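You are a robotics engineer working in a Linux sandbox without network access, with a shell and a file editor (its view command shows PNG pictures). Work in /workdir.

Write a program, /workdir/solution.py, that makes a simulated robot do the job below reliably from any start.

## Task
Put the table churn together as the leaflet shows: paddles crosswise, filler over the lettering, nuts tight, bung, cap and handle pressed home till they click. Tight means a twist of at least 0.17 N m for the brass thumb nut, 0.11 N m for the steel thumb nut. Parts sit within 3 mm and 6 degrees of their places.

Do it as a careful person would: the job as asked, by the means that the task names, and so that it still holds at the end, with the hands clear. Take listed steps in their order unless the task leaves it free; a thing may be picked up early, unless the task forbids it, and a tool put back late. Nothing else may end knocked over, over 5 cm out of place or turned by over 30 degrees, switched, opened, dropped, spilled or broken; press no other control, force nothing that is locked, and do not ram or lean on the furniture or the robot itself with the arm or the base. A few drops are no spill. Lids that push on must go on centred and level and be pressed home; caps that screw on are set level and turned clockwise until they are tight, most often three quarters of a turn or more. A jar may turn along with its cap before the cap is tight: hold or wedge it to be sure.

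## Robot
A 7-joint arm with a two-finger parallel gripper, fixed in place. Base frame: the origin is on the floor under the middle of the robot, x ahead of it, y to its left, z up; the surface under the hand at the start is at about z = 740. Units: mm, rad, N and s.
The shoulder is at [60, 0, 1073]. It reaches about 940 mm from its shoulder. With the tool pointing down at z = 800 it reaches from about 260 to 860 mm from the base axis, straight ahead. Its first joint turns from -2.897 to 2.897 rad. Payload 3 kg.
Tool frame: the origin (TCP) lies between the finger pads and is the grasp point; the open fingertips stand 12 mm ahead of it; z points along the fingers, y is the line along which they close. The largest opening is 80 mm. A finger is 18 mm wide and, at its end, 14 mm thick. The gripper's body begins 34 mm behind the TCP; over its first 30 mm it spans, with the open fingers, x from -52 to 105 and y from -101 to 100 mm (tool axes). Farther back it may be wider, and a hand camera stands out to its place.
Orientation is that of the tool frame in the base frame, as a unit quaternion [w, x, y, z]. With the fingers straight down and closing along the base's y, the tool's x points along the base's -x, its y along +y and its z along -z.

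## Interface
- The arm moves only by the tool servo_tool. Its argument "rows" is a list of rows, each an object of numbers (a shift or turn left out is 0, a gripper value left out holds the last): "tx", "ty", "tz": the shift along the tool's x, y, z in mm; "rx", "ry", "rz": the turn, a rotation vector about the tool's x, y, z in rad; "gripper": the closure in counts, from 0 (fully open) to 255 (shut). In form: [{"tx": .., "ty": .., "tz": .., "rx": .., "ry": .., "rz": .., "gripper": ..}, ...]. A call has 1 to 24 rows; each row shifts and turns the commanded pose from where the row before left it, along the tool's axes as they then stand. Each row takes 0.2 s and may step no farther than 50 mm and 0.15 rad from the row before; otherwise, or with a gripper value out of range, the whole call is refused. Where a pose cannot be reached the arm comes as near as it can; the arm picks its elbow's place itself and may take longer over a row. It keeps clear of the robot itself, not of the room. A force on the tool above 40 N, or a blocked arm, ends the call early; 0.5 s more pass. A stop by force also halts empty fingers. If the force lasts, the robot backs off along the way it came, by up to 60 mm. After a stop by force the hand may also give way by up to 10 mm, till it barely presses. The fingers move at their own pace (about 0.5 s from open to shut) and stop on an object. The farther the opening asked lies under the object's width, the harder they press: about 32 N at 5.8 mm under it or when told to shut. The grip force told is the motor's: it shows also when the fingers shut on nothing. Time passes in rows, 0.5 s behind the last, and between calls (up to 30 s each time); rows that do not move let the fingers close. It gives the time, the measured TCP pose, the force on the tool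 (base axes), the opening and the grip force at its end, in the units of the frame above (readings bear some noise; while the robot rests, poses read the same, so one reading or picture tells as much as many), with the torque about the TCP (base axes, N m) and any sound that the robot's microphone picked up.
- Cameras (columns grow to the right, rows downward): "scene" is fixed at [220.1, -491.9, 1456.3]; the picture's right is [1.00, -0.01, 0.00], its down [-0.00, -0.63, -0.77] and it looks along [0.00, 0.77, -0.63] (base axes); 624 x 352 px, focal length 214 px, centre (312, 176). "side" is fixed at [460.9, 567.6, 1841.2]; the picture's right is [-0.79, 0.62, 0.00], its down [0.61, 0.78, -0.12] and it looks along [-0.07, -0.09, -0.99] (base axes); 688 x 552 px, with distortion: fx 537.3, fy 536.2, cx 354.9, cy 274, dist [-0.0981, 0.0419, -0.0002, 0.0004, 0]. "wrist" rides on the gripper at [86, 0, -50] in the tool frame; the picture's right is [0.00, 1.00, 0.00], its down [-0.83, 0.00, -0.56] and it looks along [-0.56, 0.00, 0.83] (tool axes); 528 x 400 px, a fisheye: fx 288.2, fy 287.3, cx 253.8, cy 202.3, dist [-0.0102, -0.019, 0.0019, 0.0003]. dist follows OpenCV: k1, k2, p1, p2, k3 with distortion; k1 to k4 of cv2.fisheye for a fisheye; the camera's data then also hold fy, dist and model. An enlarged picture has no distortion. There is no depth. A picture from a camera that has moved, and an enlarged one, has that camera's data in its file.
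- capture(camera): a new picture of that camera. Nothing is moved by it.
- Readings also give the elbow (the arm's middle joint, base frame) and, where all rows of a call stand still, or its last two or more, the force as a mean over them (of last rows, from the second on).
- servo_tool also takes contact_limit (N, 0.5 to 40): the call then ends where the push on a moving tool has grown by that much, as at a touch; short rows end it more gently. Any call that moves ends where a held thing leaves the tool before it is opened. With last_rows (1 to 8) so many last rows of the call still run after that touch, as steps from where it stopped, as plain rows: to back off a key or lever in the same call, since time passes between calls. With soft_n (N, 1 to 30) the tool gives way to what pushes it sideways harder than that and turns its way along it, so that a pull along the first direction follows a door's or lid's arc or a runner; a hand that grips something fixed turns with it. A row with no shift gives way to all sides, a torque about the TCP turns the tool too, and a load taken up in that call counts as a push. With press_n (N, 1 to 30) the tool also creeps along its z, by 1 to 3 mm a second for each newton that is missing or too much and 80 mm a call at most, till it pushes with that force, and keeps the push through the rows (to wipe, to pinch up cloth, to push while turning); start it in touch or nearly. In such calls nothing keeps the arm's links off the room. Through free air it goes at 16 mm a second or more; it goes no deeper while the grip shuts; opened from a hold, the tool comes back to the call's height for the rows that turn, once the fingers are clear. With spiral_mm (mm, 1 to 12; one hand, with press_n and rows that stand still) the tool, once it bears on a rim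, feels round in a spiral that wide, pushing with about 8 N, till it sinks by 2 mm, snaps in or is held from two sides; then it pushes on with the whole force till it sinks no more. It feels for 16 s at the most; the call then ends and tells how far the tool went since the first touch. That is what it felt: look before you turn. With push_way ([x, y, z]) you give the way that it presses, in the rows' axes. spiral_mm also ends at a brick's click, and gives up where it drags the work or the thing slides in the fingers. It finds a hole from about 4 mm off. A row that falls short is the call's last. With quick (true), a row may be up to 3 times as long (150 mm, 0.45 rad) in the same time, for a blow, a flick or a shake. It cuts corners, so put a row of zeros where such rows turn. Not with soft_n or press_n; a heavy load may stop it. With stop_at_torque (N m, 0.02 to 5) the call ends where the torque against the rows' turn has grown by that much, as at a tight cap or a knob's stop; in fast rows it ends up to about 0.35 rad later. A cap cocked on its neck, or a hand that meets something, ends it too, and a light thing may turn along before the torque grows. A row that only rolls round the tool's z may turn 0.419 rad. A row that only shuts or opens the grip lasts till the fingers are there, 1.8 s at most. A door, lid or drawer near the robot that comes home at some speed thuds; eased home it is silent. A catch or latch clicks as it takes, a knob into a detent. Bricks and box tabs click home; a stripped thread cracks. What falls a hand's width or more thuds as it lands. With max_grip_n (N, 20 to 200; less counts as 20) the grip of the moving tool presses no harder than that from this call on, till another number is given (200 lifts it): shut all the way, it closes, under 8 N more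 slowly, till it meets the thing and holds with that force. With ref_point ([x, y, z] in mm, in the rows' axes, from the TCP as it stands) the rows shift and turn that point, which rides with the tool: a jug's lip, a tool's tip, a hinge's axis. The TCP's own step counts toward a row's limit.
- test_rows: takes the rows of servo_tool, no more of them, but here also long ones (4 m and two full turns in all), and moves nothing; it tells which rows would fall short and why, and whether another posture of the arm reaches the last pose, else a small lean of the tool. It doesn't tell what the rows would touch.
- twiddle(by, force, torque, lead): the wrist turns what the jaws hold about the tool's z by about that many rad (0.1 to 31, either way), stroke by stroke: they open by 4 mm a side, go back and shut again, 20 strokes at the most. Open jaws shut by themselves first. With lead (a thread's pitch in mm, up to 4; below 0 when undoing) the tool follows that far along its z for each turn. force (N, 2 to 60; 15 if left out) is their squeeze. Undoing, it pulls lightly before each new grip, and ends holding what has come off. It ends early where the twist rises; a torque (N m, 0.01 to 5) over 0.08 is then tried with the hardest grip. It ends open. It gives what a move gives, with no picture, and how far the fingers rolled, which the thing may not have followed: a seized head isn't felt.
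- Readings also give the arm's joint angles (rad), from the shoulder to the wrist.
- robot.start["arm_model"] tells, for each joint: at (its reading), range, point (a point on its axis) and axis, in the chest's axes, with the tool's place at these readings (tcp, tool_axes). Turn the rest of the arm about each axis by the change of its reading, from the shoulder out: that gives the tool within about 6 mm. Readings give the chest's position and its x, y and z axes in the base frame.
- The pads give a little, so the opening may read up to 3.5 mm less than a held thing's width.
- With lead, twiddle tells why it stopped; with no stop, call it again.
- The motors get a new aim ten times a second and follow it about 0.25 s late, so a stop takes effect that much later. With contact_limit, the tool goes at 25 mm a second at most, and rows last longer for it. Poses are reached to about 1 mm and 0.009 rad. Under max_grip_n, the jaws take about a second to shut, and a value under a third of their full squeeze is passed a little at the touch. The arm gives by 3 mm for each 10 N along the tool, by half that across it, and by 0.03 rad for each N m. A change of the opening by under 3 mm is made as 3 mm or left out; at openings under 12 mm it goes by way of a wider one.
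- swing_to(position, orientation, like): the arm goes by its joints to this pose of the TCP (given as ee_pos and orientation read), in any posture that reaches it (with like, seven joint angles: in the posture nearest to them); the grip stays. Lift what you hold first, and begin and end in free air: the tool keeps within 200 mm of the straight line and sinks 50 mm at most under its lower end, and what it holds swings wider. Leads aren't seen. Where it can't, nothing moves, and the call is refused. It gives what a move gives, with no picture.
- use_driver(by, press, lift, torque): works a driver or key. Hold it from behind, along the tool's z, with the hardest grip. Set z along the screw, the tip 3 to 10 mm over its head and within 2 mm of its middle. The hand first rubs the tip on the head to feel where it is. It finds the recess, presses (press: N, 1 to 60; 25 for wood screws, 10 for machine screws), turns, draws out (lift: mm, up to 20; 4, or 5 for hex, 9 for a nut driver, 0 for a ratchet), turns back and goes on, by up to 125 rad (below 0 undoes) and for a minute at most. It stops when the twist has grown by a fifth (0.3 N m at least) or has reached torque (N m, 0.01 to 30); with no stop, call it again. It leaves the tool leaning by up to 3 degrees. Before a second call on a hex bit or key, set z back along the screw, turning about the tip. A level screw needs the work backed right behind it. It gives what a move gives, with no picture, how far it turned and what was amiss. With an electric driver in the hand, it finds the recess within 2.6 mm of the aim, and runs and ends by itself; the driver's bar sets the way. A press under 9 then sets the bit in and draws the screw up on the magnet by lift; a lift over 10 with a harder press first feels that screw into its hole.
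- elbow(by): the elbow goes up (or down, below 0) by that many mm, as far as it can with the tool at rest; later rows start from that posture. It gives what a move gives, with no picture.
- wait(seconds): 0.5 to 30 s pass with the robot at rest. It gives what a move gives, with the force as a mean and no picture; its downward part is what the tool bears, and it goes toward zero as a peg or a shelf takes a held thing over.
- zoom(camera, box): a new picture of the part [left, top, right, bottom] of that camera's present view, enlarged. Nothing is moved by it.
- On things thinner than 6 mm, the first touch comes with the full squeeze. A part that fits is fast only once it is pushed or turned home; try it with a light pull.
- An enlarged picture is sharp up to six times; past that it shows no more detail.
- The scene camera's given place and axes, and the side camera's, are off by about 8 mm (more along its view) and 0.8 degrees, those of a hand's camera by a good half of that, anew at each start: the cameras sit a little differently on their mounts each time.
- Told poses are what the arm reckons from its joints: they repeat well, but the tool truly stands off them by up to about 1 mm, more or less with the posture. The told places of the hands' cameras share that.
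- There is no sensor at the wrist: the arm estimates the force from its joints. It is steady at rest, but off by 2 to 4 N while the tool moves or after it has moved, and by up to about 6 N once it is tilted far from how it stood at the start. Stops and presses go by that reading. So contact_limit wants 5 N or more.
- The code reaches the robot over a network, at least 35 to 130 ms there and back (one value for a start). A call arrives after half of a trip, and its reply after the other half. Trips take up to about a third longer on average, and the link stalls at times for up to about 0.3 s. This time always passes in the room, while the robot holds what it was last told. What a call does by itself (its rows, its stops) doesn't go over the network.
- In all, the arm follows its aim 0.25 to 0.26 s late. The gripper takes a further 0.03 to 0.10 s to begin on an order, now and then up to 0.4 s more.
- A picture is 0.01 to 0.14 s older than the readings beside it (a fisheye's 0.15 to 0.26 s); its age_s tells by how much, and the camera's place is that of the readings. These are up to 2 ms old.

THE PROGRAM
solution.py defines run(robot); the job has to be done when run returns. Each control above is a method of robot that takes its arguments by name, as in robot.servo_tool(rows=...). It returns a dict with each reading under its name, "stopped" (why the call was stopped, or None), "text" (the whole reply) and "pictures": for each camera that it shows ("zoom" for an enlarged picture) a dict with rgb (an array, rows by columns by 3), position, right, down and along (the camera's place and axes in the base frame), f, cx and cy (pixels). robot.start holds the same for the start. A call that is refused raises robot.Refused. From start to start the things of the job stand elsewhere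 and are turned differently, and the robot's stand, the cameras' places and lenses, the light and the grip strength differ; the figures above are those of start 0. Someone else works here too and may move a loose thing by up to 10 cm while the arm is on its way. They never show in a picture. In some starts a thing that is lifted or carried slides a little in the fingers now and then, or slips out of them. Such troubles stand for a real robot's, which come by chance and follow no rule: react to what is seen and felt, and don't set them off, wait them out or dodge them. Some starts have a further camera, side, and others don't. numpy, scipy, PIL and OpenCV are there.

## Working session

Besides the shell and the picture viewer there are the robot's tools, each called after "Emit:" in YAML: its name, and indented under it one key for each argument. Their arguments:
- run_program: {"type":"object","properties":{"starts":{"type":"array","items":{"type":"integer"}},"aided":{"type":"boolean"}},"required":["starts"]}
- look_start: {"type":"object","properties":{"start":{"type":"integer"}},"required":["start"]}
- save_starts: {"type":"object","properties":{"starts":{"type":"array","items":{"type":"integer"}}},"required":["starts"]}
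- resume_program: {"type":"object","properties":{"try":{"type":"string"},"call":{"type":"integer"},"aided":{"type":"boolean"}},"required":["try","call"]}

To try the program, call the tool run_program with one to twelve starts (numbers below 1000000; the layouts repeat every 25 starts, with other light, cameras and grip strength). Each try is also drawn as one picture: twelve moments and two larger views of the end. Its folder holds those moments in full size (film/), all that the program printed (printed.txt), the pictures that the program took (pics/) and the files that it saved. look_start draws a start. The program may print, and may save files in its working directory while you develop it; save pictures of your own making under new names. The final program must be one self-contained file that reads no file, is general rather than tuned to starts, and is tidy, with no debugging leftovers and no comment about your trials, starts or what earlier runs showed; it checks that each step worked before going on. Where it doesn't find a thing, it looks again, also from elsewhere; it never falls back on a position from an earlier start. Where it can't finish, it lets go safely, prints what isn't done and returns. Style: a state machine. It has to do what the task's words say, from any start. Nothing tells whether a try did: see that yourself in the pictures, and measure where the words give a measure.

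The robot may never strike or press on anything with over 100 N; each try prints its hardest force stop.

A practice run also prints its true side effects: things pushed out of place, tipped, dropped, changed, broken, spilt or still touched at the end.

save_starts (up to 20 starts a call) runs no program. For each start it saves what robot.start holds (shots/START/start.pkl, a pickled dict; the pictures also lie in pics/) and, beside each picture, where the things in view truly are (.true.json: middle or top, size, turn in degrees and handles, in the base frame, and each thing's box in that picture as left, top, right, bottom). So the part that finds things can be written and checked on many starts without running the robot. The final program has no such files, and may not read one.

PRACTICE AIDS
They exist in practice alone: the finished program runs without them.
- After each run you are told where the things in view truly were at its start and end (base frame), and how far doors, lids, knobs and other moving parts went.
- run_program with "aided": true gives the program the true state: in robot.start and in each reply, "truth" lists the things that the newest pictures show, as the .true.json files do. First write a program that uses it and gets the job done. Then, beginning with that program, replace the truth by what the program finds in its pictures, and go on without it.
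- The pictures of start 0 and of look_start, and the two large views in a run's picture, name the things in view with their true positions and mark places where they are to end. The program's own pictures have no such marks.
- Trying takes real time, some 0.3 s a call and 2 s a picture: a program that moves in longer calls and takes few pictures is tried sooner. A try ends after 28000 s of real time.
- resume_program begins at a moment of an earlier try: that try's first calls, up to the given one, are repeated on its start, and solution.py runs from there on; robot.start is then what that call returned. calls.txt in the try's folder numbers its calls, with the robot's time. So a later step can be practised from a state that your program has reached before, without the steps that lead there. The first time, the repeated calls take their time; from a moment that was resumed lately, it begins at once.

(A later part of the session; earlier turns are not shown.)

```bash
cd /workdir; sed -n 1,430p src/p6_job.py
```

```text
# ---------------------------------------------------------------- the job

class State(Enum):
    SURVEY = auto()
    STUDY_CROCK = auto()
    NEXT_STEP = auto()
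    FIND = auto()
    SHIFT_CHURN = auto()
    RESTAGE = auto()
    PICK = auto()
    MOUNT = auto()
    SECURE = auto()
    CHECK = auto()
    REWORK = auto()
    RECOVER = auto()
    FINISH = auto()
    END = auto()


PLAY = 9.0      # how much wider than a part the fingers open
HOVER = 45.0


def backed_off(tool, distance):
    return shifted(tool, -distance * tool[:3, 2])


@dataclass
class Grasp:
    tool: np.ndarray
    width: float
    cost: float


def awkwardness(tool):
    return 4 * abs(to_polar(tool)[3] - 0.4) + 0.4 * max(0, stretch(tool) - 670) + 30 * tilt_of(tool @ DOWN) ** 2


def pinchings(kind, frame):
    """Grasps in reach with the fingers closing level on enough of the part, and the hand clear of the table."""
    upright = tilt_of(frame) < 0.15
    for pinch in kind.pinches:
        face = apply(frame, pinch.points())
        across = np.cross(Z, frame[:3, 2]) if pinch.axis is None else frame[:3, :3] @ pinch.axis
        if abs(across[2]) > 0.72 or pinch.floor and not upright:
            continue
        play = spaced(-pinch.play, pinch.play, 0.17) if upright else [0]
        yaws = [np.arctan2(across[1], across[0]) + side * QUARTER + a for side in (-1, 1) for a in play]
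        for yaw, lean in product(around(36) if np.linalg.norm(across) < 0.2 else yaws, spaced(-0.96, 0.96, 0.08)):
            centred = backed_off(pointing_down(face.mean(0), yaw, lean), 3)
            shoulder = TABLE + pinch.floor + TIPS * np.cos(lean) + 9 * abs(np.sin(lean))
            centred[2, 3] += max(0, 2.1 - height_over_table(centred, OPEN), pinch.floor and 3 + shoulder - centred[2, 3])
            if not in_reach(centred):
                continue
            cost = awkwardness(centred)
            for aside in [0] if upright else (0, -3, 3, -6, 6):
                tool = shifted(centred, aside * heading(yaw))
                x, _, z = apply(inverse(tool), face).T
                on_pads = face[(abs(x) < 8.5) & (abs(z - 3) < 8)]
                if len(on_pads) and (hold := np.linalg.norm(np.ptp(on_pads, axis=0))) > 4.5:
                    yield Grasp(tool, pinch.width, cost + 5 * max(0, 10 - hold) + abs(aside))


def righted(kind, frame, closing):
    """The poses nearer to upright that a turn about the fingers' closing axis gives, with their costs."""
    def raised(way, short=0.0):
        angle = np.arctan2(np.cross(way, Z) @ closing, way[2])
        return pose(axes=rotation((angle - np.sign(angle) * min(short, abs(angle))) * closing)) @ frame, 200 * short

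    axis = frame[:3, 2]
    if kind is SPINDLE:
        return []
    if abs(axis @ closing) > 0.7:
        return [raised(side * frame[:3, 0]) for side in (-1, 1) if abs(frame[2, 0]) < 0.7]
    if axis[2] < -0.6:
        return [raised(side * np.cross(closing, axis), short) for side in (-1, 1) for short in (0, 0.12, 0.24)]
    return [raised(axis, short) for short in (0, 0.1, 0.2, 0.3)]


def settled(kind, frame):
    """The pose that a part takes when it is let go on the table."""
    tilt, middle = tilt_of(frame), pose(apply(frame, kind.shape.middle))
    pitch = min([0, *[pitch for pitch, _ in kind.falls]], key=lambda pitch: abs(pitch - tilt))
    return on_table(kind, middle @ turn(unit(np.cross(Z, frame[:3, 2])), pitch - tilt) @ inverse(middle) @ frame)


def room_between(points, cloud):
    return cKDTree(cloud).query(points)[0].min()


def within_reach(crock):
    """Whether the upright hand gets to all seats of a churn that stands in that pose."""
    ends = apply(crock, [(-STUD_X, 0, 0), (STUD_X, 0, 0), (0, -POST_Y, 0), (0, POST_Y, 0)])
    return all(370 < distance_out(end) < 786 for end in ends)


def carry(things, change):
    for thing in things:
        thing.frame = change @ thing.frame


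def box_round(point, half):
    return point + half * np.array([(a, b, c) for a in (-1, 1) for b in (-1, 1) for c in (-1, 1)])


def outline(shape, frame, margin):
    points = apply(frame, shape.cloud)
    return np.vstack([points + sign * margin * way for way in (X, Y) for sign in (-1, 1)])


class Job:
    def __init__(self, robot):
        self.arm = Arm(robot)
        self.things = []
        self.scenery = np.zeros((0, 3))
        self.table = self.white = self.pads = None
        self.index = 0          # of the step in hand
        self.part = None        # the thing that this step mounts
        self.held = None        # its pose in the tool frame while it is gripped
        self.grasp = self.landing = None
        self.attempts = self.moves = self.surveys = 0
        self.calibrated = False

    def run(self, state=State.SURVEY):
        while state is not State.END:
            try:
                state = getattr(self, state.name.lower())()
            except Trouble as trouble:
                print(f'{self.step.name}: {trouble}')
                state = State.RECOVER

    # ------------------------------------------------------------ what is known

    @property
    def step(self):
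        return STEPS[min(self.index, len(STEPS) - 1)]

    def on_churn(self, kind):
        return next((t for t in self.things if t.mounted and t.kind is kind), None)

    def churn(self):
        return [t for t in self.things if t.mounted]

    def on_spindle(self):
        return [t for t in self.churn() if t.kind in (SPINDLE, PADDLE, COLLAR, PINION, CAP)]

    def threaded(self):
        """The spindle, if the step's part goes on it: it passes between the fingers and is no obstacle."""
        return [self.on_churn(SPINDLE)] if self.step.base is SPINDLE else []

    def resting(self, *without):
        return [t for t in self.things if t not in without and (self.held is None or t is not self.part)]

    def cloud(self, *without):
        return np.vstack([self.scenery, *[t.cloud for t in self.resting(*without)]])

    def in_the_way(self, thing):
        """The other things near enough to hide some of this one."""
        return [(t.kind.shape, t.frame) for t in self.resting(thing) if np.linalg.norm(t.place - thing.place) < 250]

    # ------------------------------------------------------------ choosing poses

    def load(self):
        return None if self.held is None else apply(self.held, self.part.kind.shape.cloud)

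    def go(self, goal):
        self.arm.travel(goal, self.cloud(), self.load())

    def ranked(self, tools, width, cloud, rise=HOVER, least=2.5):
        """The grasps that the hand can reach and leave backward without touching anything, best first."""
        grasps = []
        for tool in tools:
            if in_reach(tool) and clearance(tool, width + PLAY, cloud) >= least and in_reach(backed_off(tool, rise)):
                room = min(clearance(backed_off(tool, back), width + PLAY, cloud) for back in spaced(0, rise, 25))
                if room >= least:
                    grasps.append(Grasp(tool, width, awkwardness(tool) + 3 * max(0, 12 - room)))
        return sorted(grasps, key=lambda grasp: grasp.cost)

    def seats(self):
        """The poses in which the step's part may sit on the churn."""
        step = self.step
        base = self.on_churn(step.base).frame
        seat = base @ pose(step.seat)
        if step.kind is PADDLE:
            first = self.on_churn(PADDLE)
            along = yaw_of(first.frame) + QUARTER if first else yaw_of(self.on_churn(CROCK).frame)
            seat = seat @ turn(Z, QUARTER * round((along - yaw_of(base)) / QUARTER))
        if step.kind is WHEEL:
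            return [seat @ turn(Z, side * a - QUARTER) for side in (-1, 1) for a in (0.45, 0.6)]
        return [seat @ turn(Z, a) for a in around(step.kind.symmetry or 24)]

    def mounting_poses(self, held, least=0.5):
        step = self.step
        tools = [standing(seat[:3, 3] + step.proud * Z, yaw_of(seat)) @ inverse(held) for seat in self.seats()]
        return self.ranked(tools, step.kind.width, self.cloud(self.part, *self.threaded()), step.entry - step.seat[2] - step.proud + 10, least)

    def is_free(self, grasp, cloud):
        return bool(self.ranked([grasp.tool], grasp.width, cloud, 25))

    def direct_grasp(self, frame):
        """The best grasp of the part in that pose that also serves to mount it, if there is one."""
        kind, cloud, grasps = self.part.kind, self.cloud(self.part, *self.threaded()), []
        if tilt_of(frame) < 0.15:
            tools = [frame @ turn(Z, a) @ pose((-kind.grip[0], 0, kind.grip[1])) @ DOWN for a in around(kind.grip_turns)]
            grasps = self.ranked(tools, kind.width, cloud)
        elif kind is SPINDLE:
            grasps = [g for g in pinchings(kind, frame) if g.tool[:3, 2] @ frame[:3, 2] < -0.6 and self.is_free(g, cloud)]
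            grasps.sort(key=lambda grasp: grasp.cost + 100 * grasp.tool[:3, 2] @ frame[:3, 2])
        return next((grasp for grasp in grasps if self.mounting_poses(inverse(grasp.tool) @ frame, 1.5)), None)

    def free_spots(self):
        """Places in easy reach where the part may be set down, the roomiest first."""
        shape, ring = self.part.kind.shape, np.array([heading(a) for a in around(16)])
        size = np.linalg.norm(shape.cloud - shape.middle, axis=1).max()
        spots = np.array([place_at(a, r) for a in spaced(-1.3, 2.1, 0.05) for r in spaced(440, 760, 20)])
        spots = spots[~self.table.cover(spots[:, None] + max(65, 0.8 * size) * ring).any(1)]
        rooms = cKDTree(self.cloud(self.part)[:, :2]).query(spots[:, :2])[0] - size
        costs = [abs(distance_out(spot) - 590) + 0.3 * np.linalg.norm(spot - self.part.place) for spot in spots]
        chosen = []
        for spot in spots[np.argsort(costs - 5 * np.minimum(rooms, 80) - 10 * np.minimum(rooms, 0))]:
            if len(chosen) < 10 and all(np.linalg.norm(spot - other) > 40 for other in chosen):
                chosen.append(spot)
        return chosen

    def landings(self, attitude, held, width, spots):
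        """Poses on the table in which the hand can leave a part that it holds in that attitude."""
        kind, cloud = self.part.kind, self.cloud(self.part)
        centred = on_table(kind, shifted(attitude, -apply(attitude, kind.shape.middle)))
        for spot in spots:
            tools = [standing((*spot[:2], 3), a) @ centred @ inverse(held) for a in around(16)]
            ends = (shifted(end.tool @ held, -3 * Z) for end in self.ranked(tools, width, cloud, 25))
            yield from islice((end for end in ends if room_between(apply(end, kind.shape.cloud), cloud) > 10), 0, 8, 2)

    def set_downs(self, frame, spots, right_it):
        """Grasps of the part in that pose, each with a pose on the table to which it brings the part."""
        kind, options, attitudes = self.part.kind, [], {}
        for grasp in pinchings(kind, frame):
            closing, held = tuple(grasp.tool[:3, 1].round(6)), inverse(frame) @ grasp.tool
            if closing not in attitudes:
                choices = righted(kind, frame, np.array(closing)) if right_it else [(frame, 0)]
                attitudes[closing] = [(on_table(kind, attitude), cost) for attitude, cost in choices]
            for attitude, cost in attitudes[closing]:
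                tool = attitude @ held
                if tool[2, 2] < -0.5 and height_over_table(tool, OPEN) > -1:
                    options.append((cost + grasp.cost + 30 * tilt_of(tool @ DOWN) ** 2, grasp, attitude))
        options.sort(key=lambda option: option[0])
        cloud = np.vstack([self.cloud(self.part), apply(frame, kind.shape.cloud)])
        for _, grasp, attitude in islice((option for option in options if self.is_free(option[1], cloud)), 6):
            for end in islice(self.landings(attitude, inverse(grasp.tool) @ frame, grasp.width, spots), 12):
                yield grasp, end

    def plan_restaging(self):
        """A grasp and a new pose on the table, from which the part can be mounted or righted further."""
        spots = self.free_spots()
        for right_it in [True] * int(tilt_of(self.part.frame) > 0.15) + [False]:
            for grasp, end in islice(self.set_downs(self.part.frame, spots, right_it), 24):
                rest = settled(self.part.kind, end)
                if self.direct_grasp(rest) or tilt_of(rest) > 0.5 and next(self.set_downs(rest, spots[:3], True), None):
                    return grasp, end
        return None

    def lug_grasps(self):
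        """The free grasps on the churn's two lugs, by which it can be slid over the table."""
        width, height = (26, LID_SEAT + TIPS + 1) if self.on_churn(LID) else (17.6, RIM + 2)
        crock = self.on_churn(CROCK).frame
        tools = [crock @ standing((side * (STUD_X + 1), 0, height), a) @ DOWN for side in (-1, 1) for a in (0, np.pi)]
        return self.ranked(tools, width, self.cloud())

    def plan_shift(self):
        """A grasp on a lug and the shortest slide that brings the churn into reach and makes room for the part."""
        churn, crock, grasps = self.churn(), self.on_churn(CROCK), self.lug_grasps()
        cloud, inward = self.cloud(*churn), bearing(crock.place) + np.pi
        for length, angle in product((20, 35, 47, 70, 100), sorted(wrapped(around(16)), key=abs)):
            shift, body = length * heading(inward + angle), crock.cloud
            if (not within_reach(shifted(crock.frame, shift)) or self.table.cover(body + 1.3 * shift).mean() > 0.05
                    or min(room_between(body + share * shift, cloud) for share in (0.5, 1)) < 9):
                continue
            carry(churn, pose(shift))
            free = [g for g in grasps if self.ranked([shifted(g.tool, shift)], g.width, self.cloud())]
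            helps = free and (self.direct_grasp(self.part.frame) or self.plan_restaging())
            carry(churn, pose(-shift))
            if helps:
                return free[0], shift
        raise Trouble('there is no way to take the part and mount it')

    def look_at(self, points, distance, yaw, slant, others=()):
        """A picture of the points from the free place nearest to that yaw and slant."""
        arm, cloud, centre = self.arm, self.cloud(), (points.min(0) + points.max(0)) / 2
        wishes = sorted(((abs(wrapped(a)) + 2 * abs(s - slant), yaw + a, s) for a in around(24) for s in (0.1, 0.35, 0.6, 0.9)))
        for _, *angles in wishes:
            tool = arm.viewpoint(centre, distance, *angles)
            eye = (tool @ arm.mount)[:3, 3]
            if (in_reach(tool, EASY_STRETCH) and clearance(tool, arm.opening, cloud, self.load()) > 20 and not any(
                    shape.hides(apply(inverse(frame), centre[None]), apply(inverse(frame), eye), 8)[0] for shape, frame in others)):
                self.go(tool)
                return arm.look(points, None if self.held is None else (self.part.kind.shape, self.held))
        raise Trouble('there is no place to look from')

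    # ------------------------------------------------------------ taking stock

    def sweep(self, shift):
        """Wide pictures from straight above: a near ring all round, then a far ring over the table."""
        arm, views = self.arm, []

        def stand(distance, angle):
            return arm.viewpoint(place_at(angle, distance), 400, angle + QUARTER, 0.05)

        def ring(distance, angles):
            for angle in sorted(angles, reverse=bool(bearing(arm.tool[:3, 3]) > np.mean(angles))):
                self.go(stand(distance, angle))
                views.append(arm.look())

        arm.grip(OPEN)
        first = stand(570, bearing(arm.tool[:3, 3]))
        arm.move(drawn_in(shifted(arm.tool, max(0, first[2, 3] - arm.tool[2, 3]) * Z), FULL_STRETCH), speed=42, rest=1)
        arm.swing(first)
        ring(570, np.linspace(-0.9, 1.8, 6) + shift)
        self.white = table_white(views)
        table = TableMap(views, self.white)
        ring(760, [a for a in spaced(-1.2, 2.0, 0.4) + shift if table.cover(box_round(place_at(a, 650), 60)).mean() < 0.6])
        return views

    def missing(self):
        kinds = [CROCK, HOLDER] + [step.kind for step in STEPS]
        for thing in self.things:
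            kinds.remove(thing.kind)
        return kinds

    def identify(self, patches):
        """Looks closely at each patch and shares the missing kinds out among them."""
        kinds = [kind for kind in self.missing() if kind is not SPINDLE or self.calibrated]
        known = [(t.kind.shape, t.frame) for t in self.things]
        frames, scores = {}, np.zeros((len(patches), len(kinds)))
        for row, patch in enumerate(patches):
            area, centre = len(patch) * TableMap.CELL ** 2, patch.mean(0)
            fitting = [kind for kind in dict.fromkeys(kinds) if 0.55 * kind.area - 200 < area < 4 * kind.area + 1500 * self.surveys ** 2]
            if fitting:
                size = 12 + np.abs(patch - centre).max()
                points = box_round(centre + 0.4 * size * Z, np.array([1, 1, 0.5]) * size)
                view = self.look_at(points, 380, bearing(centre) + 0.8, 0.35, known)
            for kind in fitting:
                frames[row, kind], scores[row, [k is kind for k in kinds]] = recognise(
                    view, kind, patch, self.white, known, self.surveys > 1)
        for row, column in zip(*linear_sum_assignment(scores ** 2, maximize=True)):
            if scores[row, column] > 0.36:
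                self.things.append(Thing(kinds[column], frames[row, kinds[column]], kinds[column] is CROCK))
                self.table.explain(self.things[-1])

    def follow_churn(self):
        """Measures the churn from above; if it has been moved, it is first sought from farther up."""
        def seen(half, distance, reach, swing):
            top, yaw = self.on_churn(CROCK).place + RIM * Z, yaw_of(self.arm.tool @ DOWN) + 0.8 * self.attempts
            view = self.look_at(box_round(top, np.array([half, half, 12])), distance, yaw, 0.1)
            return self.measure_churn([view], reach, swing)

        if not (seen(90, 250, 12, 0.2) or seen(200, 400, 130, QUARTER) and seen(90, 250, 12, 0.2)):
            raise Trouble('the churn is not found')

    # ------------------------------------------------------------ measuring

    def measure_loose(self, thing, views, reach=7.0):
        """Fits a thing that lies near where it was last seen."""
        kind, others = thing.kind, self.in_the_way(thing)
        if kind is SPINDLE and tilt_of(thing.frame) < 0.5:
            return self.measure_spindle(thing, views)
        spread, middle = freedom(kind, thing.frame), standing(apply(thing.frame, kind.shape.middle), 0)
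        starts = [middle @ turn(Z, a) @ inverse(middle) @ thing.frame for a in (spaced(-0.16, 0.16, 0.04) if spread[5] > FIXED else [0])]
        frame, agreed = locate_part(views, kind, starts, reach, spread, others)
        if agreed >= SURE:
            thing.frame = frame
        return agreed >= SURE

    def measure_spindle(self, spindle, views):
        """Fits the spindle, which leans and turns about its foot in holder or bearing."""
        upright = standing(apply(self.on_churn(CROCK).frame, FOOT * Z) if spindle.mounted else spindle.place, yaw_of(spindle.frame))
        foot = pose(apply(upright, 12 * Z))
        shape, others = SPINDLE.shape, self.in_the_way(spindle)
        play = 0.02 if self.on_churn(LID) else 0.06
        leans = spaced(-1.2 * play, 1.2 * play, 0.012)
        starts = [foot @ pose(axes=rotation((a, b, 0))) @ inverse(foot) @ spun(upright, c)
                  for a in leans for b in leans for c in SPINDLE.turns(24)]
        frame, agreed = locate(views, shape, starts, 1.0, (0.5, 0.5, 0.5, play, play, 1.0), others, count=5, pivot=foot)
        if agreed >= SURE:
            frame = frame @ turn(Z, -QUARTER * round(yaw_of(inverse(spindle.frame) @ frame) / QUARTER))
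            carry(self.on_spindle() if spindle.mounted else [spindle], frame @ inverse(spindle.frame))
        return agreed >= SURE

    def measure_wheel(self, views):
        """Fits the wheel, which turns on its post."""
        wheel = self.on_churn(WHEEL)
        starts = [spun(wheel.frame, a) for a in around(60)]
        frame, agreed = locate_part(views, WHEEL, starts, 1.0, (0.6, 0.6, 0.6, 0.01, 0.01, 1.0), self.in_the_way(wheel))
        if agreed >= SURE:
            wheel.frame = frame
        return agreed >= SURE

    def measure_held(self):
        """Fits the part between the fingers."""
        kind, tool = self.part.kind, self.arm.tool
        view = self.arm.look(outline(kind.shape, tool @ self.held, 5))
        tool = view.tool
        prior = tool @ self.held
        starts = [tool @ turn(Y, a) @ self.held for a in (0, -0.06, 0.06, -0.14, 0.14)]
        spin = 0.1 if kind.symmetry else FIXED
        frame, agreed = locate([view], kind.shape, starts, 5.0, (0.6, 0.6, 1.0, 0.015, 0.05, spin), (),
                               (tool[:3, 1], tool[:3, 2]), pivot=tool, prior=prior)
        if agreed >= SURE:
            self.held = inverse(tool) @ frame
        return agreed >= SURE

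    def measure_churn(self, views, reach=6.0, swing=0.08):
        """Fits the churn by its lid or crock and moves all that is mounted along with it."""
        body = self.on_churn(LID) or self.on_churn(CROCK)
        starts = [spun(body.frame, a) for a in spaced(-swing, swing, 0.04)]
        frame, agreed = locate(views, body.kind.shape, starts, reach, (FREE, FREE, 0.5, 0.001, 0.001, 1.0), self.in_the_way(body))
        if agreed >= SURE:
            carry(self.churn(), frame @ inverse(body.frame))
        return agreed >= SURE

    # ------------------------------------------------------------ states

    def survey(self):
        """Maps the table and finds each thing that is not known or no longer where it was."""
        views = self.sweep(0.13 * (self.surveys % 3))
        self.surveys += 1
        if not self.calibrated:
            self.pads = pad_view(views)
            calibrate_on_pads(self.pads)
        self.table = TableMap(views, self.white)
        if self.on_churn(CROCK):
```

```bash
cd /workdir; sed -n 431,840p src/p6_job.py
```

```text
            self.follow_churn()
        gone = [t for t in self.things if not t.mounted and self.table.cover(t.cloud).mean() < 0.6]
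        self.things = [t for t in self.things if t not in gone]
        for thing in self.things:
            self.table.explain(thing)
        self.identify([patch for patch in self.table.patches()[::-1] if len(patch) > 1000])
        self.identify(self.table.patches() + [footprint(t) for t in gone if not self.table.cover(t.cloud).any()])
        self.identify(self.table.patches(at_edges=True)[::-1])
        self.scenery = self.table.scenery()
        if SPINDLE in self.missing() and HOLDER not in self.missing():
            self.things.append(Thing(SPINDLE, shifted(next(t for t in self.things if t.kind is HOLDER).frame, 4.3 * Z)))
        if self.missing():
            raise Trouble(f'not found: {", ".join(kind.name for kind in self.missing())}')
        return State.FIND if self.calibrated else State.STUDY_CROCK

    def study_crock(self):
        """Calibrates the camera on the fingers and the crock, and finds the side with the lettering."""
        arm, crock = self.arm, self.on_churn(CROCK)
        near = yaw_of(crock.frame) + QUARTER
        near += np.pi * (abs(wrapped(near - bearing(crock.place))) > QUARTER)
        points = outline(CROCK.shape, crock.frame, 8)
        views = [self.look_at(points, 255, near + a, slant) for a, slant in ((0, 0.9), (1.9, 0.6), (-1.9, 0.1))]
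        starts = [spun(crock.frame, a) for a in np.linspace(-0.1, 0.1, 5)]
        frame, _ = locate(views[-1:], CROCK.shape, starts, 14, others=self.in_the_way(crock))
        crock.frame, agreed = calibrate(views, self.pads, CROCK.shape, frame)
        if agreed < SURE:
            raise Trouble('the crock is not where it was seen')
        sides = [crock.frame, spun(crock.frame, np.pi)]
        blue = [max([share for view in views if (share := lettering(view, side, self.in_the_way(crock))) is not None],
                    default=None) for side in sides]
        if blue == [None, None]:
            raise Trouble("the crock's sides are not seen")
        crock.frame = sides[np.argmax([0.03 if share is None else share for share in blue])]
        self.calibrated = True
        return State.NEXT_STEP

    def next_step(self):
        if self.index == len(STEPS):
            return State.FINISH
        self.attempts, self.moves, self.part = 0, 0, None
        return State.FIND

    def find(self):
        """Chooses the part, and how to take it: at once, after setting it down anew or after sliding the churn."""
        self.part = min((t for t in self.things if t.kind is self.step.kind and not t.mounted), key=lambda t: distance_out(t.place))
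        self.moves += 1
        if self.moves > 16:
            print(f'{self.step.name}: the part does not come to stand well')
            return State.FINISH
        if not within_reach(self.on_churn(CROCK).frame):
            return State.SHIFT_CHURN
        self.grasp = self.direct_grasp(self.part.frame)
        if self.grasp:
            return State.PICK
        self.grasp, self.landing = self.plan_restaging() or (None, None)
        return State.RESTAGE if self.grasp else State.SHIFT_CHURN

    def close_on(self, grasp):
        """Moves in along the fingers and shuts them."""
        arm = self.arm
        arm.move(backed_off(grasp.tool, 25), rest=1)
        arm.move(grasp.tool, speed=8)
        reached = arm.tool
        arm.grip(0)
        if not -4 < arm.opening - grasp.width < 1.5:
            raise Trouble(f'the fingers closed to {arm.opening} mm')
        return reached

    def shift_churn(self):
        """Slides the churn by a lug."""
        arm = self.arm
        self.follow_churn()
        self.grasp, shift = self.plan_shift()
        arm.grip(self.grasp.width + PLAY)
        self.go(backed_off(self.grasp.tool, HOVER))
        self.close_on(self.grasp)
        arm.move(shifted(arm.tool, shift), speed=4)
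        carry(self.churn(), pose(shift))
        arm.grip(self.grasp.width + PLAY)
        arm.move(backed_off(arm.tool, HOVER), speed=10, rest=0)
        self.follow_churn()
        return State.FIND

    def take(self):
        """Looks at the part from over the grasp, grips it and lifts it, unless it turns out to lie the other way round."""
        part, arm, grasp, before = self.part, self.arm, self.grasp, self.part.frame
        arm.grip(grasp.width + PLAY)
        self.go(shifted(backed_off(grasp.tool, 25), (HOVER - 25) * Z))
        if not self.measure_loose(part, [arm.look(outline(part.kind.shape, part.frame, 10))]):
            raise Trouble('the part is not where it was seen')
        if gap(before, part.frame)[1] > 1:
            return False
        tool = part.frame @ inverse(before) @ grasp.tool
        if part.kind is not SPINDLE or tilt_of(before) > 0.5:
            tool = spun(pose((*tool[:2, 3], grasp.tool[2, 3]), grasp.tool[:3, :3]), yaw_of(part.frame @ inverse(before)))
        self.held = inverse(self.close_on(Grasp(tool, grasp.width, 0))) @ part.frame
        arm.move(shifted(arm.tool, 30 * (part.frame[:3, 2] if tilt_of(part.frame) < 0.15 else Z)), speed=8, rest=1)
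        return True

    def put_down(self, end):
        """Sets the held part on the table in that pose and backs off."""
        arm, part = self.arm, self.part
        self.go(shifted(end @ inverse(self.held), 30 * Z))
        if self.measure_held() and part.kind.symmetry == 0:
            end = end @ turn(Z, yaw_of(inverse(end) @ arm.tool @ self.held))
        tool = end @ inverse(self.held)
        arm.move(shifted(tool, max(8, 5 - height_over_table(tool, arm.opening)) * Z), speed=10)
        arm.feel(shifted(tool, -6 * Z), 5)
        arm.move(shifted(arm.tool, 1.2 * Z), rest=2)
        self.let_go()
        part.frame = settled(part.kind, part.frame)
        arm.move(backed_off(arm.tool, 25), speed=8, rest=0)
        arm.move(shifted(arm.tool, 30 * Z), rest=0)

    def put_back(self):
        """Sets the held part down as it was taken up, on a free spot."""
        end = next(self.landings(self.part.frame, self.held, self.grasp.width, self.free_spots()), None)
        if end is None:
            raise Trouble('there is no room to set the part down')
        self.put_down(end)

    def restage(self):
        """Sets the part down again, nearer to upright or in easier reach."""
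        if self.take():
            self.put_down(self.landing)
        return State.FIND

    def pick(self):
        return State.MOUNT if self.take() else State.FIND

    def sight(self, tool):
        """Measures the held part and its seat from both sides of the pose from which it will go on."""
        step, arm, views = self.step, self.arm, []
        base = self.on_churn(step.base)
        peg = apply(base.frame, (*step.seat[:2], step.entry))
        body = self.on_churn(LID) or self.on_churn(CROCK)
        height = peg[2] + 18 - (tool @ self.held)[2, 3]
        if step.kind is SPINDLE:
            height += 95
        back, aside = (75, 50) if step.kind is LID else (0, 30)
        stands = [shifted(tool, height * Z + tool[:3, :3] @ (-back, side * aside, 0)) for side in (-1, 1)]
        stands.sort(key=lambda stand: gap(stand, arm.tool)[0])
        for stand in stands:
            while clearance(stand, arm.opening, self.cloud(), self.load()) < 13:
                stand = shifted(stand, 5 * Z)
            self.go(drawn_in(stand, FULL_STRETCH))
            if views and not self.measure_held():
                raise Trouble('the part is not seen between the fingers')
            top = apply(body.frame, (0, 0, RIM if body.kind is CROCK else BAR_TOP))
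            views.append(arm.look(np.vstack([box_round(peg, 22), box_round(top, (50, 50, 5))]), (step.kind.shape, self.held)))
        if not self.measure_churn(views):
            raise Trouble('the churn is not where it was seen')
        if step.base is SPINDLE and not self.measure_spindle(base, views):
            raise Trouble('the spindle is not seen')
        if step.kind is LID:
            self.measure_spindle(self.on_churn(SPINDLE), views)
        if step.base is WHEEL and not self.measure_wheel(views):
            raise Trouble('the wheel is not seen')
        return views

    def way_in(self, views):
        """The part's poses from just over its peg or hole to where the fingers leave it."""
        step, now, spindle = self.step, self.arm.tool @ self.held, self.on_churn(SPINDLE)
        seat = min(self.seats(), key=lambda frame: gap(frame, now)[1])
        seat = standing(seat[:3, 3], yaw_of(seat if step.kind.symmetry else now))
        rise = (step.entry - step.seat[2]) * Z
        if step.kind is BRASS_NUT:
            lid = [(LID.shape, self.on_churn(LID).frame)]
            seat = shifted(fit(views, STUD, shifted(seat, rise), (0.6, 0.6, FIXED, FIXED, FIXED, FIXED), lid)[0], -rise)
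        first, last = shifted(seat, rise + 3 * Z), shifted(seat, step.proud * Z)
        if step.base is SPINDLE or step.kind is LID:
            first[:2, 3] = apply(spindle.frame, SPINDLE_LENGTH * Z)[:2]
        if spindle is None or self.on_churn(LID):
            return [first, last]
        last[:2, 3] = self.on_churn(CROCK).place[:2]
        return [first, shifted(first, -13 * Z), pose((*last[:2, 3], first[2, 3] - 13), last[:3, :3]), last]

    def insert(self, last):
        """Feels down to that pose; where the hand bears too high, it feels round for the hole."""
        arm, slides = self.arm, self.step.finish is Finish.SLIDE
        for _ in range(4):
            touched = arm.feel(shifted(last, (0 if slides else -6) * Z))
            if not slides and (not touched or arm.tool[2, 3] - last[2, 3] < -4):
                raise Trouble('the part does not bear on its seat')
            if arm.tool[2, 3] - last[2, 3] < 3:
                return
            if self.step.kind is WHEEL and arm.tool[2, 3] - last[2, 3] < 10:
                last = spun(last, 0.06)
                arm.move(spun(shifted(arm.tool, 4 * Z), 0.06), speed=3)
                continue
            arm.call('servo_tool', rows=[{}] * 3, press_n=8.0, spiral_mm=4.0, push_way=(-arm.tool[2, :3]).tolist())
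            if arm.tool[2, 3] - last[2, 3] < 3:
                return
            last = pose((*arm.tool[:2, 3], last[2, 3]), last[:3, :3])
        raise Trouble('the part does not go on')

    def mount(self):
        """Puts the part on its peg or into its hole; a leaning spindle is caught by its tip and drawn upright first."""
        step, arm, part = self.step, self.arm, self.part
        tools = self.mounting_poses(self.held)
        if not tools:
            raise Trouble('the seat is out of reach')
        way = self.way_in(self.sight(tools[0].tool))
        first, *between, last = (frame @ inverse(self.held) for frame in way)
        arm.move(shifted(first, max(arm.tool[2, 3] - first[2, 3], 10) * Z), rest=1)
        arm.move(shifted(first, 6 * Z), speed=12)
        arm.move(first, speed=4)
        if any(arm.feel(tool) for tool in between):
            raise Trouble("the part misses the spindle's tip")
        arm.clicks = 0
        self.insert(last)
        self.let_go()
        part.frame, part.mounted, part.slack = self.seated(way[-1]), True, step.proud - 1.2
        arm.move(shifted(arm.tool, (step.entry - step.seat[2] - step.proud + 25) * Z), speed=10, rest=0)
        return State.SECURE

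    def seated(self, frame):
        """The pose on its seat that the part takes from that one; the lid stands the spindle upright."""
        spindle = self.on_churn(SPINDLE)
        if self.step.kind is LID:
            carry(self.on_spindle(), standing((*frame[:2, 3], spindle.place[2]), yaw_of(spindle.frame)) @ inverse(spindle.frame))
        return min(self.seats(), key=lambda seat: gap(seat, frame)[1])

    def let_go(self):
        self.part.frame = self.arm.tool @ self.held
        self.held = None
        self.arm.grip(self.grasp.width + PLAY)

    def stroke(self, nut):
        """The tool poses along the longest clockwise turn that the open fingers can make round the nut."""
        height = max(nut.place[2] + 4.5, self.on_churn(LID).place[2] + BAR_TOP + 4) + TIPS
        cloud, runs = self.cloud(nut), [[]]
        for twist in np.arange(3.3, -1.8, -0.1):
            tool = pointing_down((*nut.place[:2], height), bearing(nut.place) + twist)
            free = in_reach(tool) and clearance(tool, nut.kind.width + 14, cloud) > 3
            runs.append(runs[-1][-20:] + [tool] if free else [])
        best = max(runs, key=lambda run: 30 * len(run) - sum(awkwardness(tool) for tool in run) / 10)
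        if len(best) < 4:
            raise Trouble('there is no room to turn the nut')
        return best

    def screw(self, nut, torque=None):
        """Spins the nut down till it nearly bears and, given a torque, turns it tighter than that."""
        arm, tools = self.arm, self.stroke(nut)
        sweep, start, opening = 0.1 * (len(tools) - 1), tools[0], nut.kind.width + 10
        inward = self.on_churn(LID).place - nut.place
        entry = max(tools, key=lambda tool: abs(tool[:3, 1] @ inward)) if nut.kind is BRASS_NUT else start
        arm.grip(opening)
        self.go(shifted(entry, 30 * Z))
        arm.move(entry, speed=8)
        if nut.kind is BRASS_NUT:
            if not arm.feel(shifted(entry, -8 * Z), 5):
                raise Trouble("the lid's bar is not felt")
            start = shifted(start, (arm.tool[2, 3] + 1.2 - start[2, 3]) * Z)
            arm.move(pose(start[:3, 3], entry[:3, :3]))
        while nut.slack > sweep / (4 * np.pi):
            nut.slack -= sweep / (2 * np.pi)
            arm.spin(start, sweep, opening)
        if torque:
            if not any(self.twist(start, sweep, 1.15 * torque) for _ in range(round(2 * np.pi * 4 / sweep))):
                raise Trouble('the nut does not get tight')
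            self.twist(start, sweep, 1.45 * torque)
        arm.move(shifted(arm.tool, 30 * Z), speed=10, rest=0)

    def twist(self, start, sweep, torque):
        """One stroke on a nut that may get tight; tells whether the twist rose to the torque."""
        self.arm.follow(straight(self.arm.tool, start))
        stopped = self.arm.call('twiddle', by=sweep, force=25.0, torque=torque, lead=0.05)['stopped']
        if stopped and 'torque asked' not in stopped:
            raise Trouble(f'the nut was not turned: {stopped}')
        return bool(stopped)

    def press(self, part):
        """Pushes on the part's top with the shut fingertips, harder and harder till it has clicked."""
        arm, top = self.arm, apply(part.frame, part.kind.shape.high[2] * Z) + TIPS * Z
        tools = self.ranked([pointing_down(top, a) for a in around(24)], -PLAY, self.cloud(part))
        if not tools:
            raise Trouble('there is no room to press the part')
        tool = min(tools, key=lambda grasp: grasp.cost + 5 * gap(grasp.tool, arm.tool)[1]).tool
        self.go(shifted(tool, 30 * Z))
        arm.grip(0)
        arm.move(shifted(tool, (self.step.entry - self.step.seat[2] + 3) * Z), speed=8)
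        arm.feel(shifted(tool, -5 * Z), 5)
        for force in (12.0, 18.0, 24.0, 30.0):
            clicked = arm.clicks > 0
            arm.call('servo_tool', rows=[{}] * 8, press_n=force)
            if clicked:
                break
        arm.move(shifted(tool, 20 * Z), speed=6)
        if not arm.clicks:
            raise Trouble('the part has not clicked')

    def fellows(self):
        """The step's part, then the mounted one of the same kind if there is one."""
        return [self.part] + [t for t in self.churn() if t.kind is self.part.kind and t is not self.part]

    def secure(self):
        step = self.step
        if step.finish is Finish.PRESS:
            self.follow_churn()
            self.press(self.part)
        if step.finish in (Finish.RUN_DOWN, Finish.TIGHTEN):
            for nut in self.fellows():
                self.follow_churn()
                self.screw(nut, step.torque)
        return State.CHECK

    def inspect(self, thing, yaw):
        """The pose in which a mounted thing is seen from two sides near its place, or None."""
        kind, spindle, covered = thing.kind, self.on_churn(SPINDLE), self.on_churn(LID)
        points = outline(kind.shape, thing.frame, 14)
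        if not covered:
            points = np.vstack([points, outline(SPINDLE.shape, spindle.frame, 14)])
        distance = 150 + 0.8 * np.ptp(points, axis=0).max()
        views = [self.look_at(points, distance, yaw + a, 0.6 if covered else 0.35) for a in (0, 1.0)]
        if not covered and not self.measure_spindle(spindle, views):
            return None
        if kind is SPINDLE:
            return thing.frame
        starts = [thing.frame @ standing(h * Z, a) for h in (0, 2, 4, 7, -2) for a in (spaced(-0.3, 0.3, 0.06) if kind.symmetry else [0])]
        frame, agreed = locate(views, kind.shape, starts, 3, (2, 2, 3, 0.03, 0.03, 0.3 if kind.symmetry else FIXED), self.in_the_way(thing))
        return frame if agreed >= SURE else None

    def examine(self, thing):
        """Where the thing is seen near its place, if at all, and whether it sits there; in doubt it looks from other sides."""
        yaw, seen = yaw_of(self.arm.tool @ DOWN) + 0.8 * self.attempts, None
        for side in (0, 2.1, -2.1):
            if (frame := self.inspect(thing, yaw + side)) is not None:
                seen, error = frame, inverse(thing.frame) @ frame
                turned = abs(yaw_of(error)) if thing.kind in (PADDLE, LID) else 0
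                if np.linalg.norm(error[:3, 3]) < 3 and max(tilt_of(error), turned) < 0.1:
                    return seen, True
        return seen, False

    def check(self):
        """Goes on only if the part, and its fellow if it has one, are seen at their places."""
        self.follow_churn()
        for thing in self.fellows():
            seen, seated = self.examine(thing)
            if not seated:
                raise Trouble(f'the {thing.kind.name} is not seen at its place')
            if thing.kind is WHEEL:
                thing.frame = seen
        self.index += 1
        return State.NEXT_STEP

    def rework(self):
        """For a part left on the churn: secures it again, takes it off again, or looks for it on the table."""
        part, finish = self.part, self.step.finish
        self.follow_churn()
        seen, seated = self.examine(part)
        if seen is None:
            self.things.remove(part)
            return State.SURVEY
        if seated or finish in (Finish.RUN_DOWN, Finish.TIGHTEN) or finish is Finish.PRESS and self.attempts % 3:
            return State.SECURE
        part.frame, part.mounted = seen, False
        return State.FIND

    def get_clear(self):
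        """Lifts the hand, with the part if the fingers still hold it, and else with them open."""
        arm = self.arm
        arm.call('wait', seconds=1.5)
        if self.held is None or abs(arm.opening - self.grasp.width) > 5:
            self.held = None
            arm.grip(max(arm.opening, self.grasp.width + PLAY if self.grasp else 0))
        arm.move(drawn_in(shifted(arm.tool, np.clip(TABLE + 260 - arm.tool[2, 3], 0, 100) * Z), FULL_STRETCH), speed=10, rest=0)

    def recover(self):
        """Gets the hand clear and empty, then tries again with the part where it is, or looks for it anew."""
        self.attempts += 1
        if self.attempts > 7:
            return State.FINISH
        self.get_clear()
        part = self.part
        if self.held is not None:
            if part.kind is not SPINDLE:
                self.put_back()
            self.follow_churn()
            return State.FIND if self.held is None else State.MOUNT
        if part and part.mounted and part not in self.things and part.kind in self.missing():
            self.things.append(part)
        if part in self.things and part.mounted:
            return State.REWORK
        if part in self.things:
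            self.things.remove(part)
        return State.SURVEY

    def finish(self):
        """Leaves the hand empty and clear of everything, and tells what is not done."""
        with suppress(Trouble):
            self.get_clear()
            if self.held is not None:
                self.put_back()
                self.get_clear()
        undone = [step.name for step in STEPS[self.index:]]
        print(f'Not done: {", ".join(undone)}.' if undone else 'The churn is put together.')
        return State.END


def run(robot):
    Job(robot).run()
```

```bash
cd /workdir; grep -n "bung" runs/028_start7/log.txt | head -5; awk '/== pick \[bung\]/{f=1} f' runs/028_start7/log.txt | cut -c1-260 | head -60
```

```text
198:== pick [bung] call 422 t=1065 wall=1393
200:   fit#426 bung 0.65 [402.17 390.72 739.93] yaw -0.0 tilt 0.0 (0.1s)
202:== mount [bung] call 430 t=1080 wall=1407
203:   fit#436 bung 0.73 [528.41 506.98 869.02] yaw -16.9 tilt 0.5 (0.1s)
209:== secure [bung] call 443 t=1100 wall=1452
== pick [bung] call 422 t=1065 wall=1393
   #423 servo_tool  [134] p=[452.7, 539.1, 964.6] F=[-1.3, 1.3, -2.0] M=[-0.1, -0.27, 0.18] w=38.4  
   fit#426 bung 0.65 [402.17 390.72 739.93] yaw -0.0 tilt 0.0 (0.1s)
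   #429 servo_tool  [255] p=[402.3, 390.7, 763.7] F=[-1.2, 0.6, -1.6] M=[0.03, -0.15, 0.29] w=27.4  
== mount [bung] call 430 t=1080 wall=1407
   fit#436 bung 0.73 [528.41 506.98 869.02] yaw -16.9 tilt 0.5 (0.1s)
   held True [-1.400e-01  1.000e-02 -2.529e+01] yaw -45.0 tilt 0.2 rot [-0.005  0.     0.   ] moved [ 0.13 -0.01  1.51]
   fit#434 lid 0.60 [509.22 462.26 840.15] yaw 118.0 tilt 0.2 (0.3s)
   #441 servo_tool {'contact_limit': 7.0}  p=[543.0, 480.2, 872.8] F=[-1.0, 1.1, 1.8] M=[-0.03, -0.12, 0.12] w=27.1  stopped in row 10: TOUCH
   proud [0.8 0.4 2.2]
   #442 servo_tool  [134] p=[542.7, 480.1, 871.7] F=[-1.0, 1.6, -0.9] M=[0.08, -0.12, 0.2] w=38.2  
== secure [bung] call 443 t=1100 wall=1452
   fit#446 lid 0.58 [509.86 462.75 840.23] yaw 117.9 tilt 0.2 (0.3s)
   #449 servo_tool  [255] p=[542.6, 479.4, 904.8] F=[-0.9, 0.1, -2.5] M=[0.03, -0.1, 0.18] w=0.0  
   #451 servo_tool {'contact_limit': 5}  p=[543.3, 480.9, 884.1] F=[-3.1, -0.5, 1.6] M=[0.1, -0.37, 0.13] w=0.0  stopped in row 8: TOUCH
   #452 servo_tool {'press_n': 12.0}  p=[542.8, 480.4, 882.6] F=[-4.8, -3.3, 11.7] M=[0.06, -0.28, 0.12] w=0.0  
   #453 servo_tool {'press_n': 18.0}  p=[542.7, 480.3, 882.3] F=[-6.4, -5.1, 17.4] M=[0.01, -0.23, 0.13] w=0.0  
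   #454 servo_tool {'press_n': 24.0}  p=[542.3, 480.3, 876.3] F=[-8.1, -7.2, 23.4] M=[-0.08, 0.06, 0.17] w=0.0 {'heard': 'snap'} 
   #455 servo_tool {'press_n': 30.0}  p=[542.4, 480.4, 876.3] F=[-9.8, -9.2, 29.1] M=[-0.12, 0.12, 0.18] w=0.0  
bung: the arm fell short of its goal
== recover [bung] call 456 t=1125 wall=1497
   #457 wait {'seconds': 1.5}  p=[542.7, 479.5, 879.7] F=[-0.6, 0.3, -1.4] M=[0.05, -0.16, 0.06] w=0.0  
   #458 servo_tool  [134] p=[543.1, 480.6, 879.9] F=[-0.7, -0.3, -3.3] M=[0.12, -0.16, 0.22] w=38.0  
== rework [bung] call 459 t=1132 wall=1501
   fit#462 lid 0.62 [510.1  463.12 839.85] yaw 118.0 tilt 0.2 (0.3s)
   fit#465 bung 0.61 [542.66 480.23 839.6 ] yaw -17.0 tilt 0.4 (0.2s)
   check bung [-0.15 -0.45 -0.36] yaw 0.0 tilt 0.5
== secure [bung] call 467 t=1145 wall=1513
   fit#470 lid 0.65 [510.09 462.77 839.78] yaw 117.9 tilt 0.1 (0.3s)
   #473 servo_tool  [255] p=[543.1, 480.2, 904.8] F=[-0.8, 1.3, -1.2] M=[-0.08, -0.21, 0.32] w=0.0  
   #475 servo_tool {'contact_limit': 5}  p=[543.6, 479.6, 876.2] F=[-3.0, 0.5, -1.4] M=[-0.12, -0.31, 0.08] w=0.0  stopped in row 15: TOUCH
   #476 servo_tool {'press_n': 12.0}  p=[543.6, 479.7, 876.1] F=[-7.5, -4.0, 12.7] M=[-0.21, -0.17, 0.09] w=0.0  
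bung: the arm fell short of its goal
== recover [bung] call 477 t=1166 wall=1539
   #478 wait {'seconds': 1.5}  p=[542.7, 480.3, 888.2] F=[-3.2, 0.5, -2.4] M=[-0.08, -0.44, 0.09] w=0.0  
   #479 servo_tool  [134] p=[542.7, 480.3, 888.2] F=[-3.1, 0.5, -2.2] M=[-0.09, -0.43, 0.09] w=38.0  
== rework [bung] call 480 t=1172 wall=1543
   fit#485 lid 0.66 [510.55 462.98 839.97] yaw 117.9 tilt 0.0 (0.3s)
   fit#488 bung 0.59 [542.59 479.9  839.84] yaw -17.1 tilt 0.0 (0.2s)
   check bung [-0.64 -0.73 -0.21] yaw -0.0 tilt 0.0
== secure [bung] call 490 t=1196 wall=1562
   fit#493 lid 0.60 [509.89 463.08 839.97] yaw 118.1 tilt 0.0 (0.3s)
   #496 servo_tool  [255] p=[542.8, 481.1, 905.5] F=[-1.7, 1.5, -0.7] M=[-0.14, -0.18, 0.17] w=0.0  
   #498 servo_tool {'contact_limit': 5}  p=[542.9, 480.3, 876.4] F=[-2.9, 0.8, -1.1] M=[-0.09, -0.26, 0.16] w=0.0  stopped in row 14: TOUCH
   #499 servo_tool {'press_n': 12.0}  p=[543.0, 480.4, 876.3] F=[-6.7, -3.1, 11.6] M=[-0.21, -0.16, 0.15] w=0.0  
bung: the arm fell short of its goal
== recover [bung] call 500 t=1218 wall=1588
   #501 wait {'seconds': 1.5}  p=[542.2, 480.5, 888.1] F=[-1.9, 1.6, -3.7] M=[-0.16, -0.18, -0.06] w=0.0  
   #502 servo_tool  [134] p=[542.2, 480.5, 888.1] F=[-2.0, 1.6, -3.6] M=[-0.15, -0.19, -0.07] w=38.0  
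== rework [bung] call 503 t=1224 wall=1593
   fit#507 lid 0.67 [510.4  463.01 840.06] yaw 118.0 tilt 0.0 (0.3s)
   fit#511 bung 0.58 [543.16 480.3  839.86] yaw -17.0 tilt 0.0 (0.2s)
   check bung [ 0.   -0.2  -0.26] yaw 0.0 tilt 0.0
== secure [bung] call 513 t=1247 wall=1612
   fit#517 lid 0.65 [510.42 462.74 840.18] yaw 118.0 tilt 0.0 (0.3s)
   #520 servo_tool  [255] p=[542.6, 480.8, 906.1] F=[-1.5, 0.7, -2.9] M=[-0.06, -0.16, 0.18] w=0.0  
   #522 servo_tool {'contact_limit': 5}  p=[543.6, 480.3, 876.6] F=[-2.6, 1.2, -2.2] M=[0.05, -0.25, 0.33] w=0.0  stopped in row 13: TOUCH
   #523 servo_tool {'press_n': 12.0}  p=[543.7, 480.3, 876.5] F=[-7.1, -3.3, 12.2] M=[-0.07, -0.15, 0.34] w=0.0  
bung: the arm fell short of its goal
== recover [bung] call 524 t=1275 wall=1645
```

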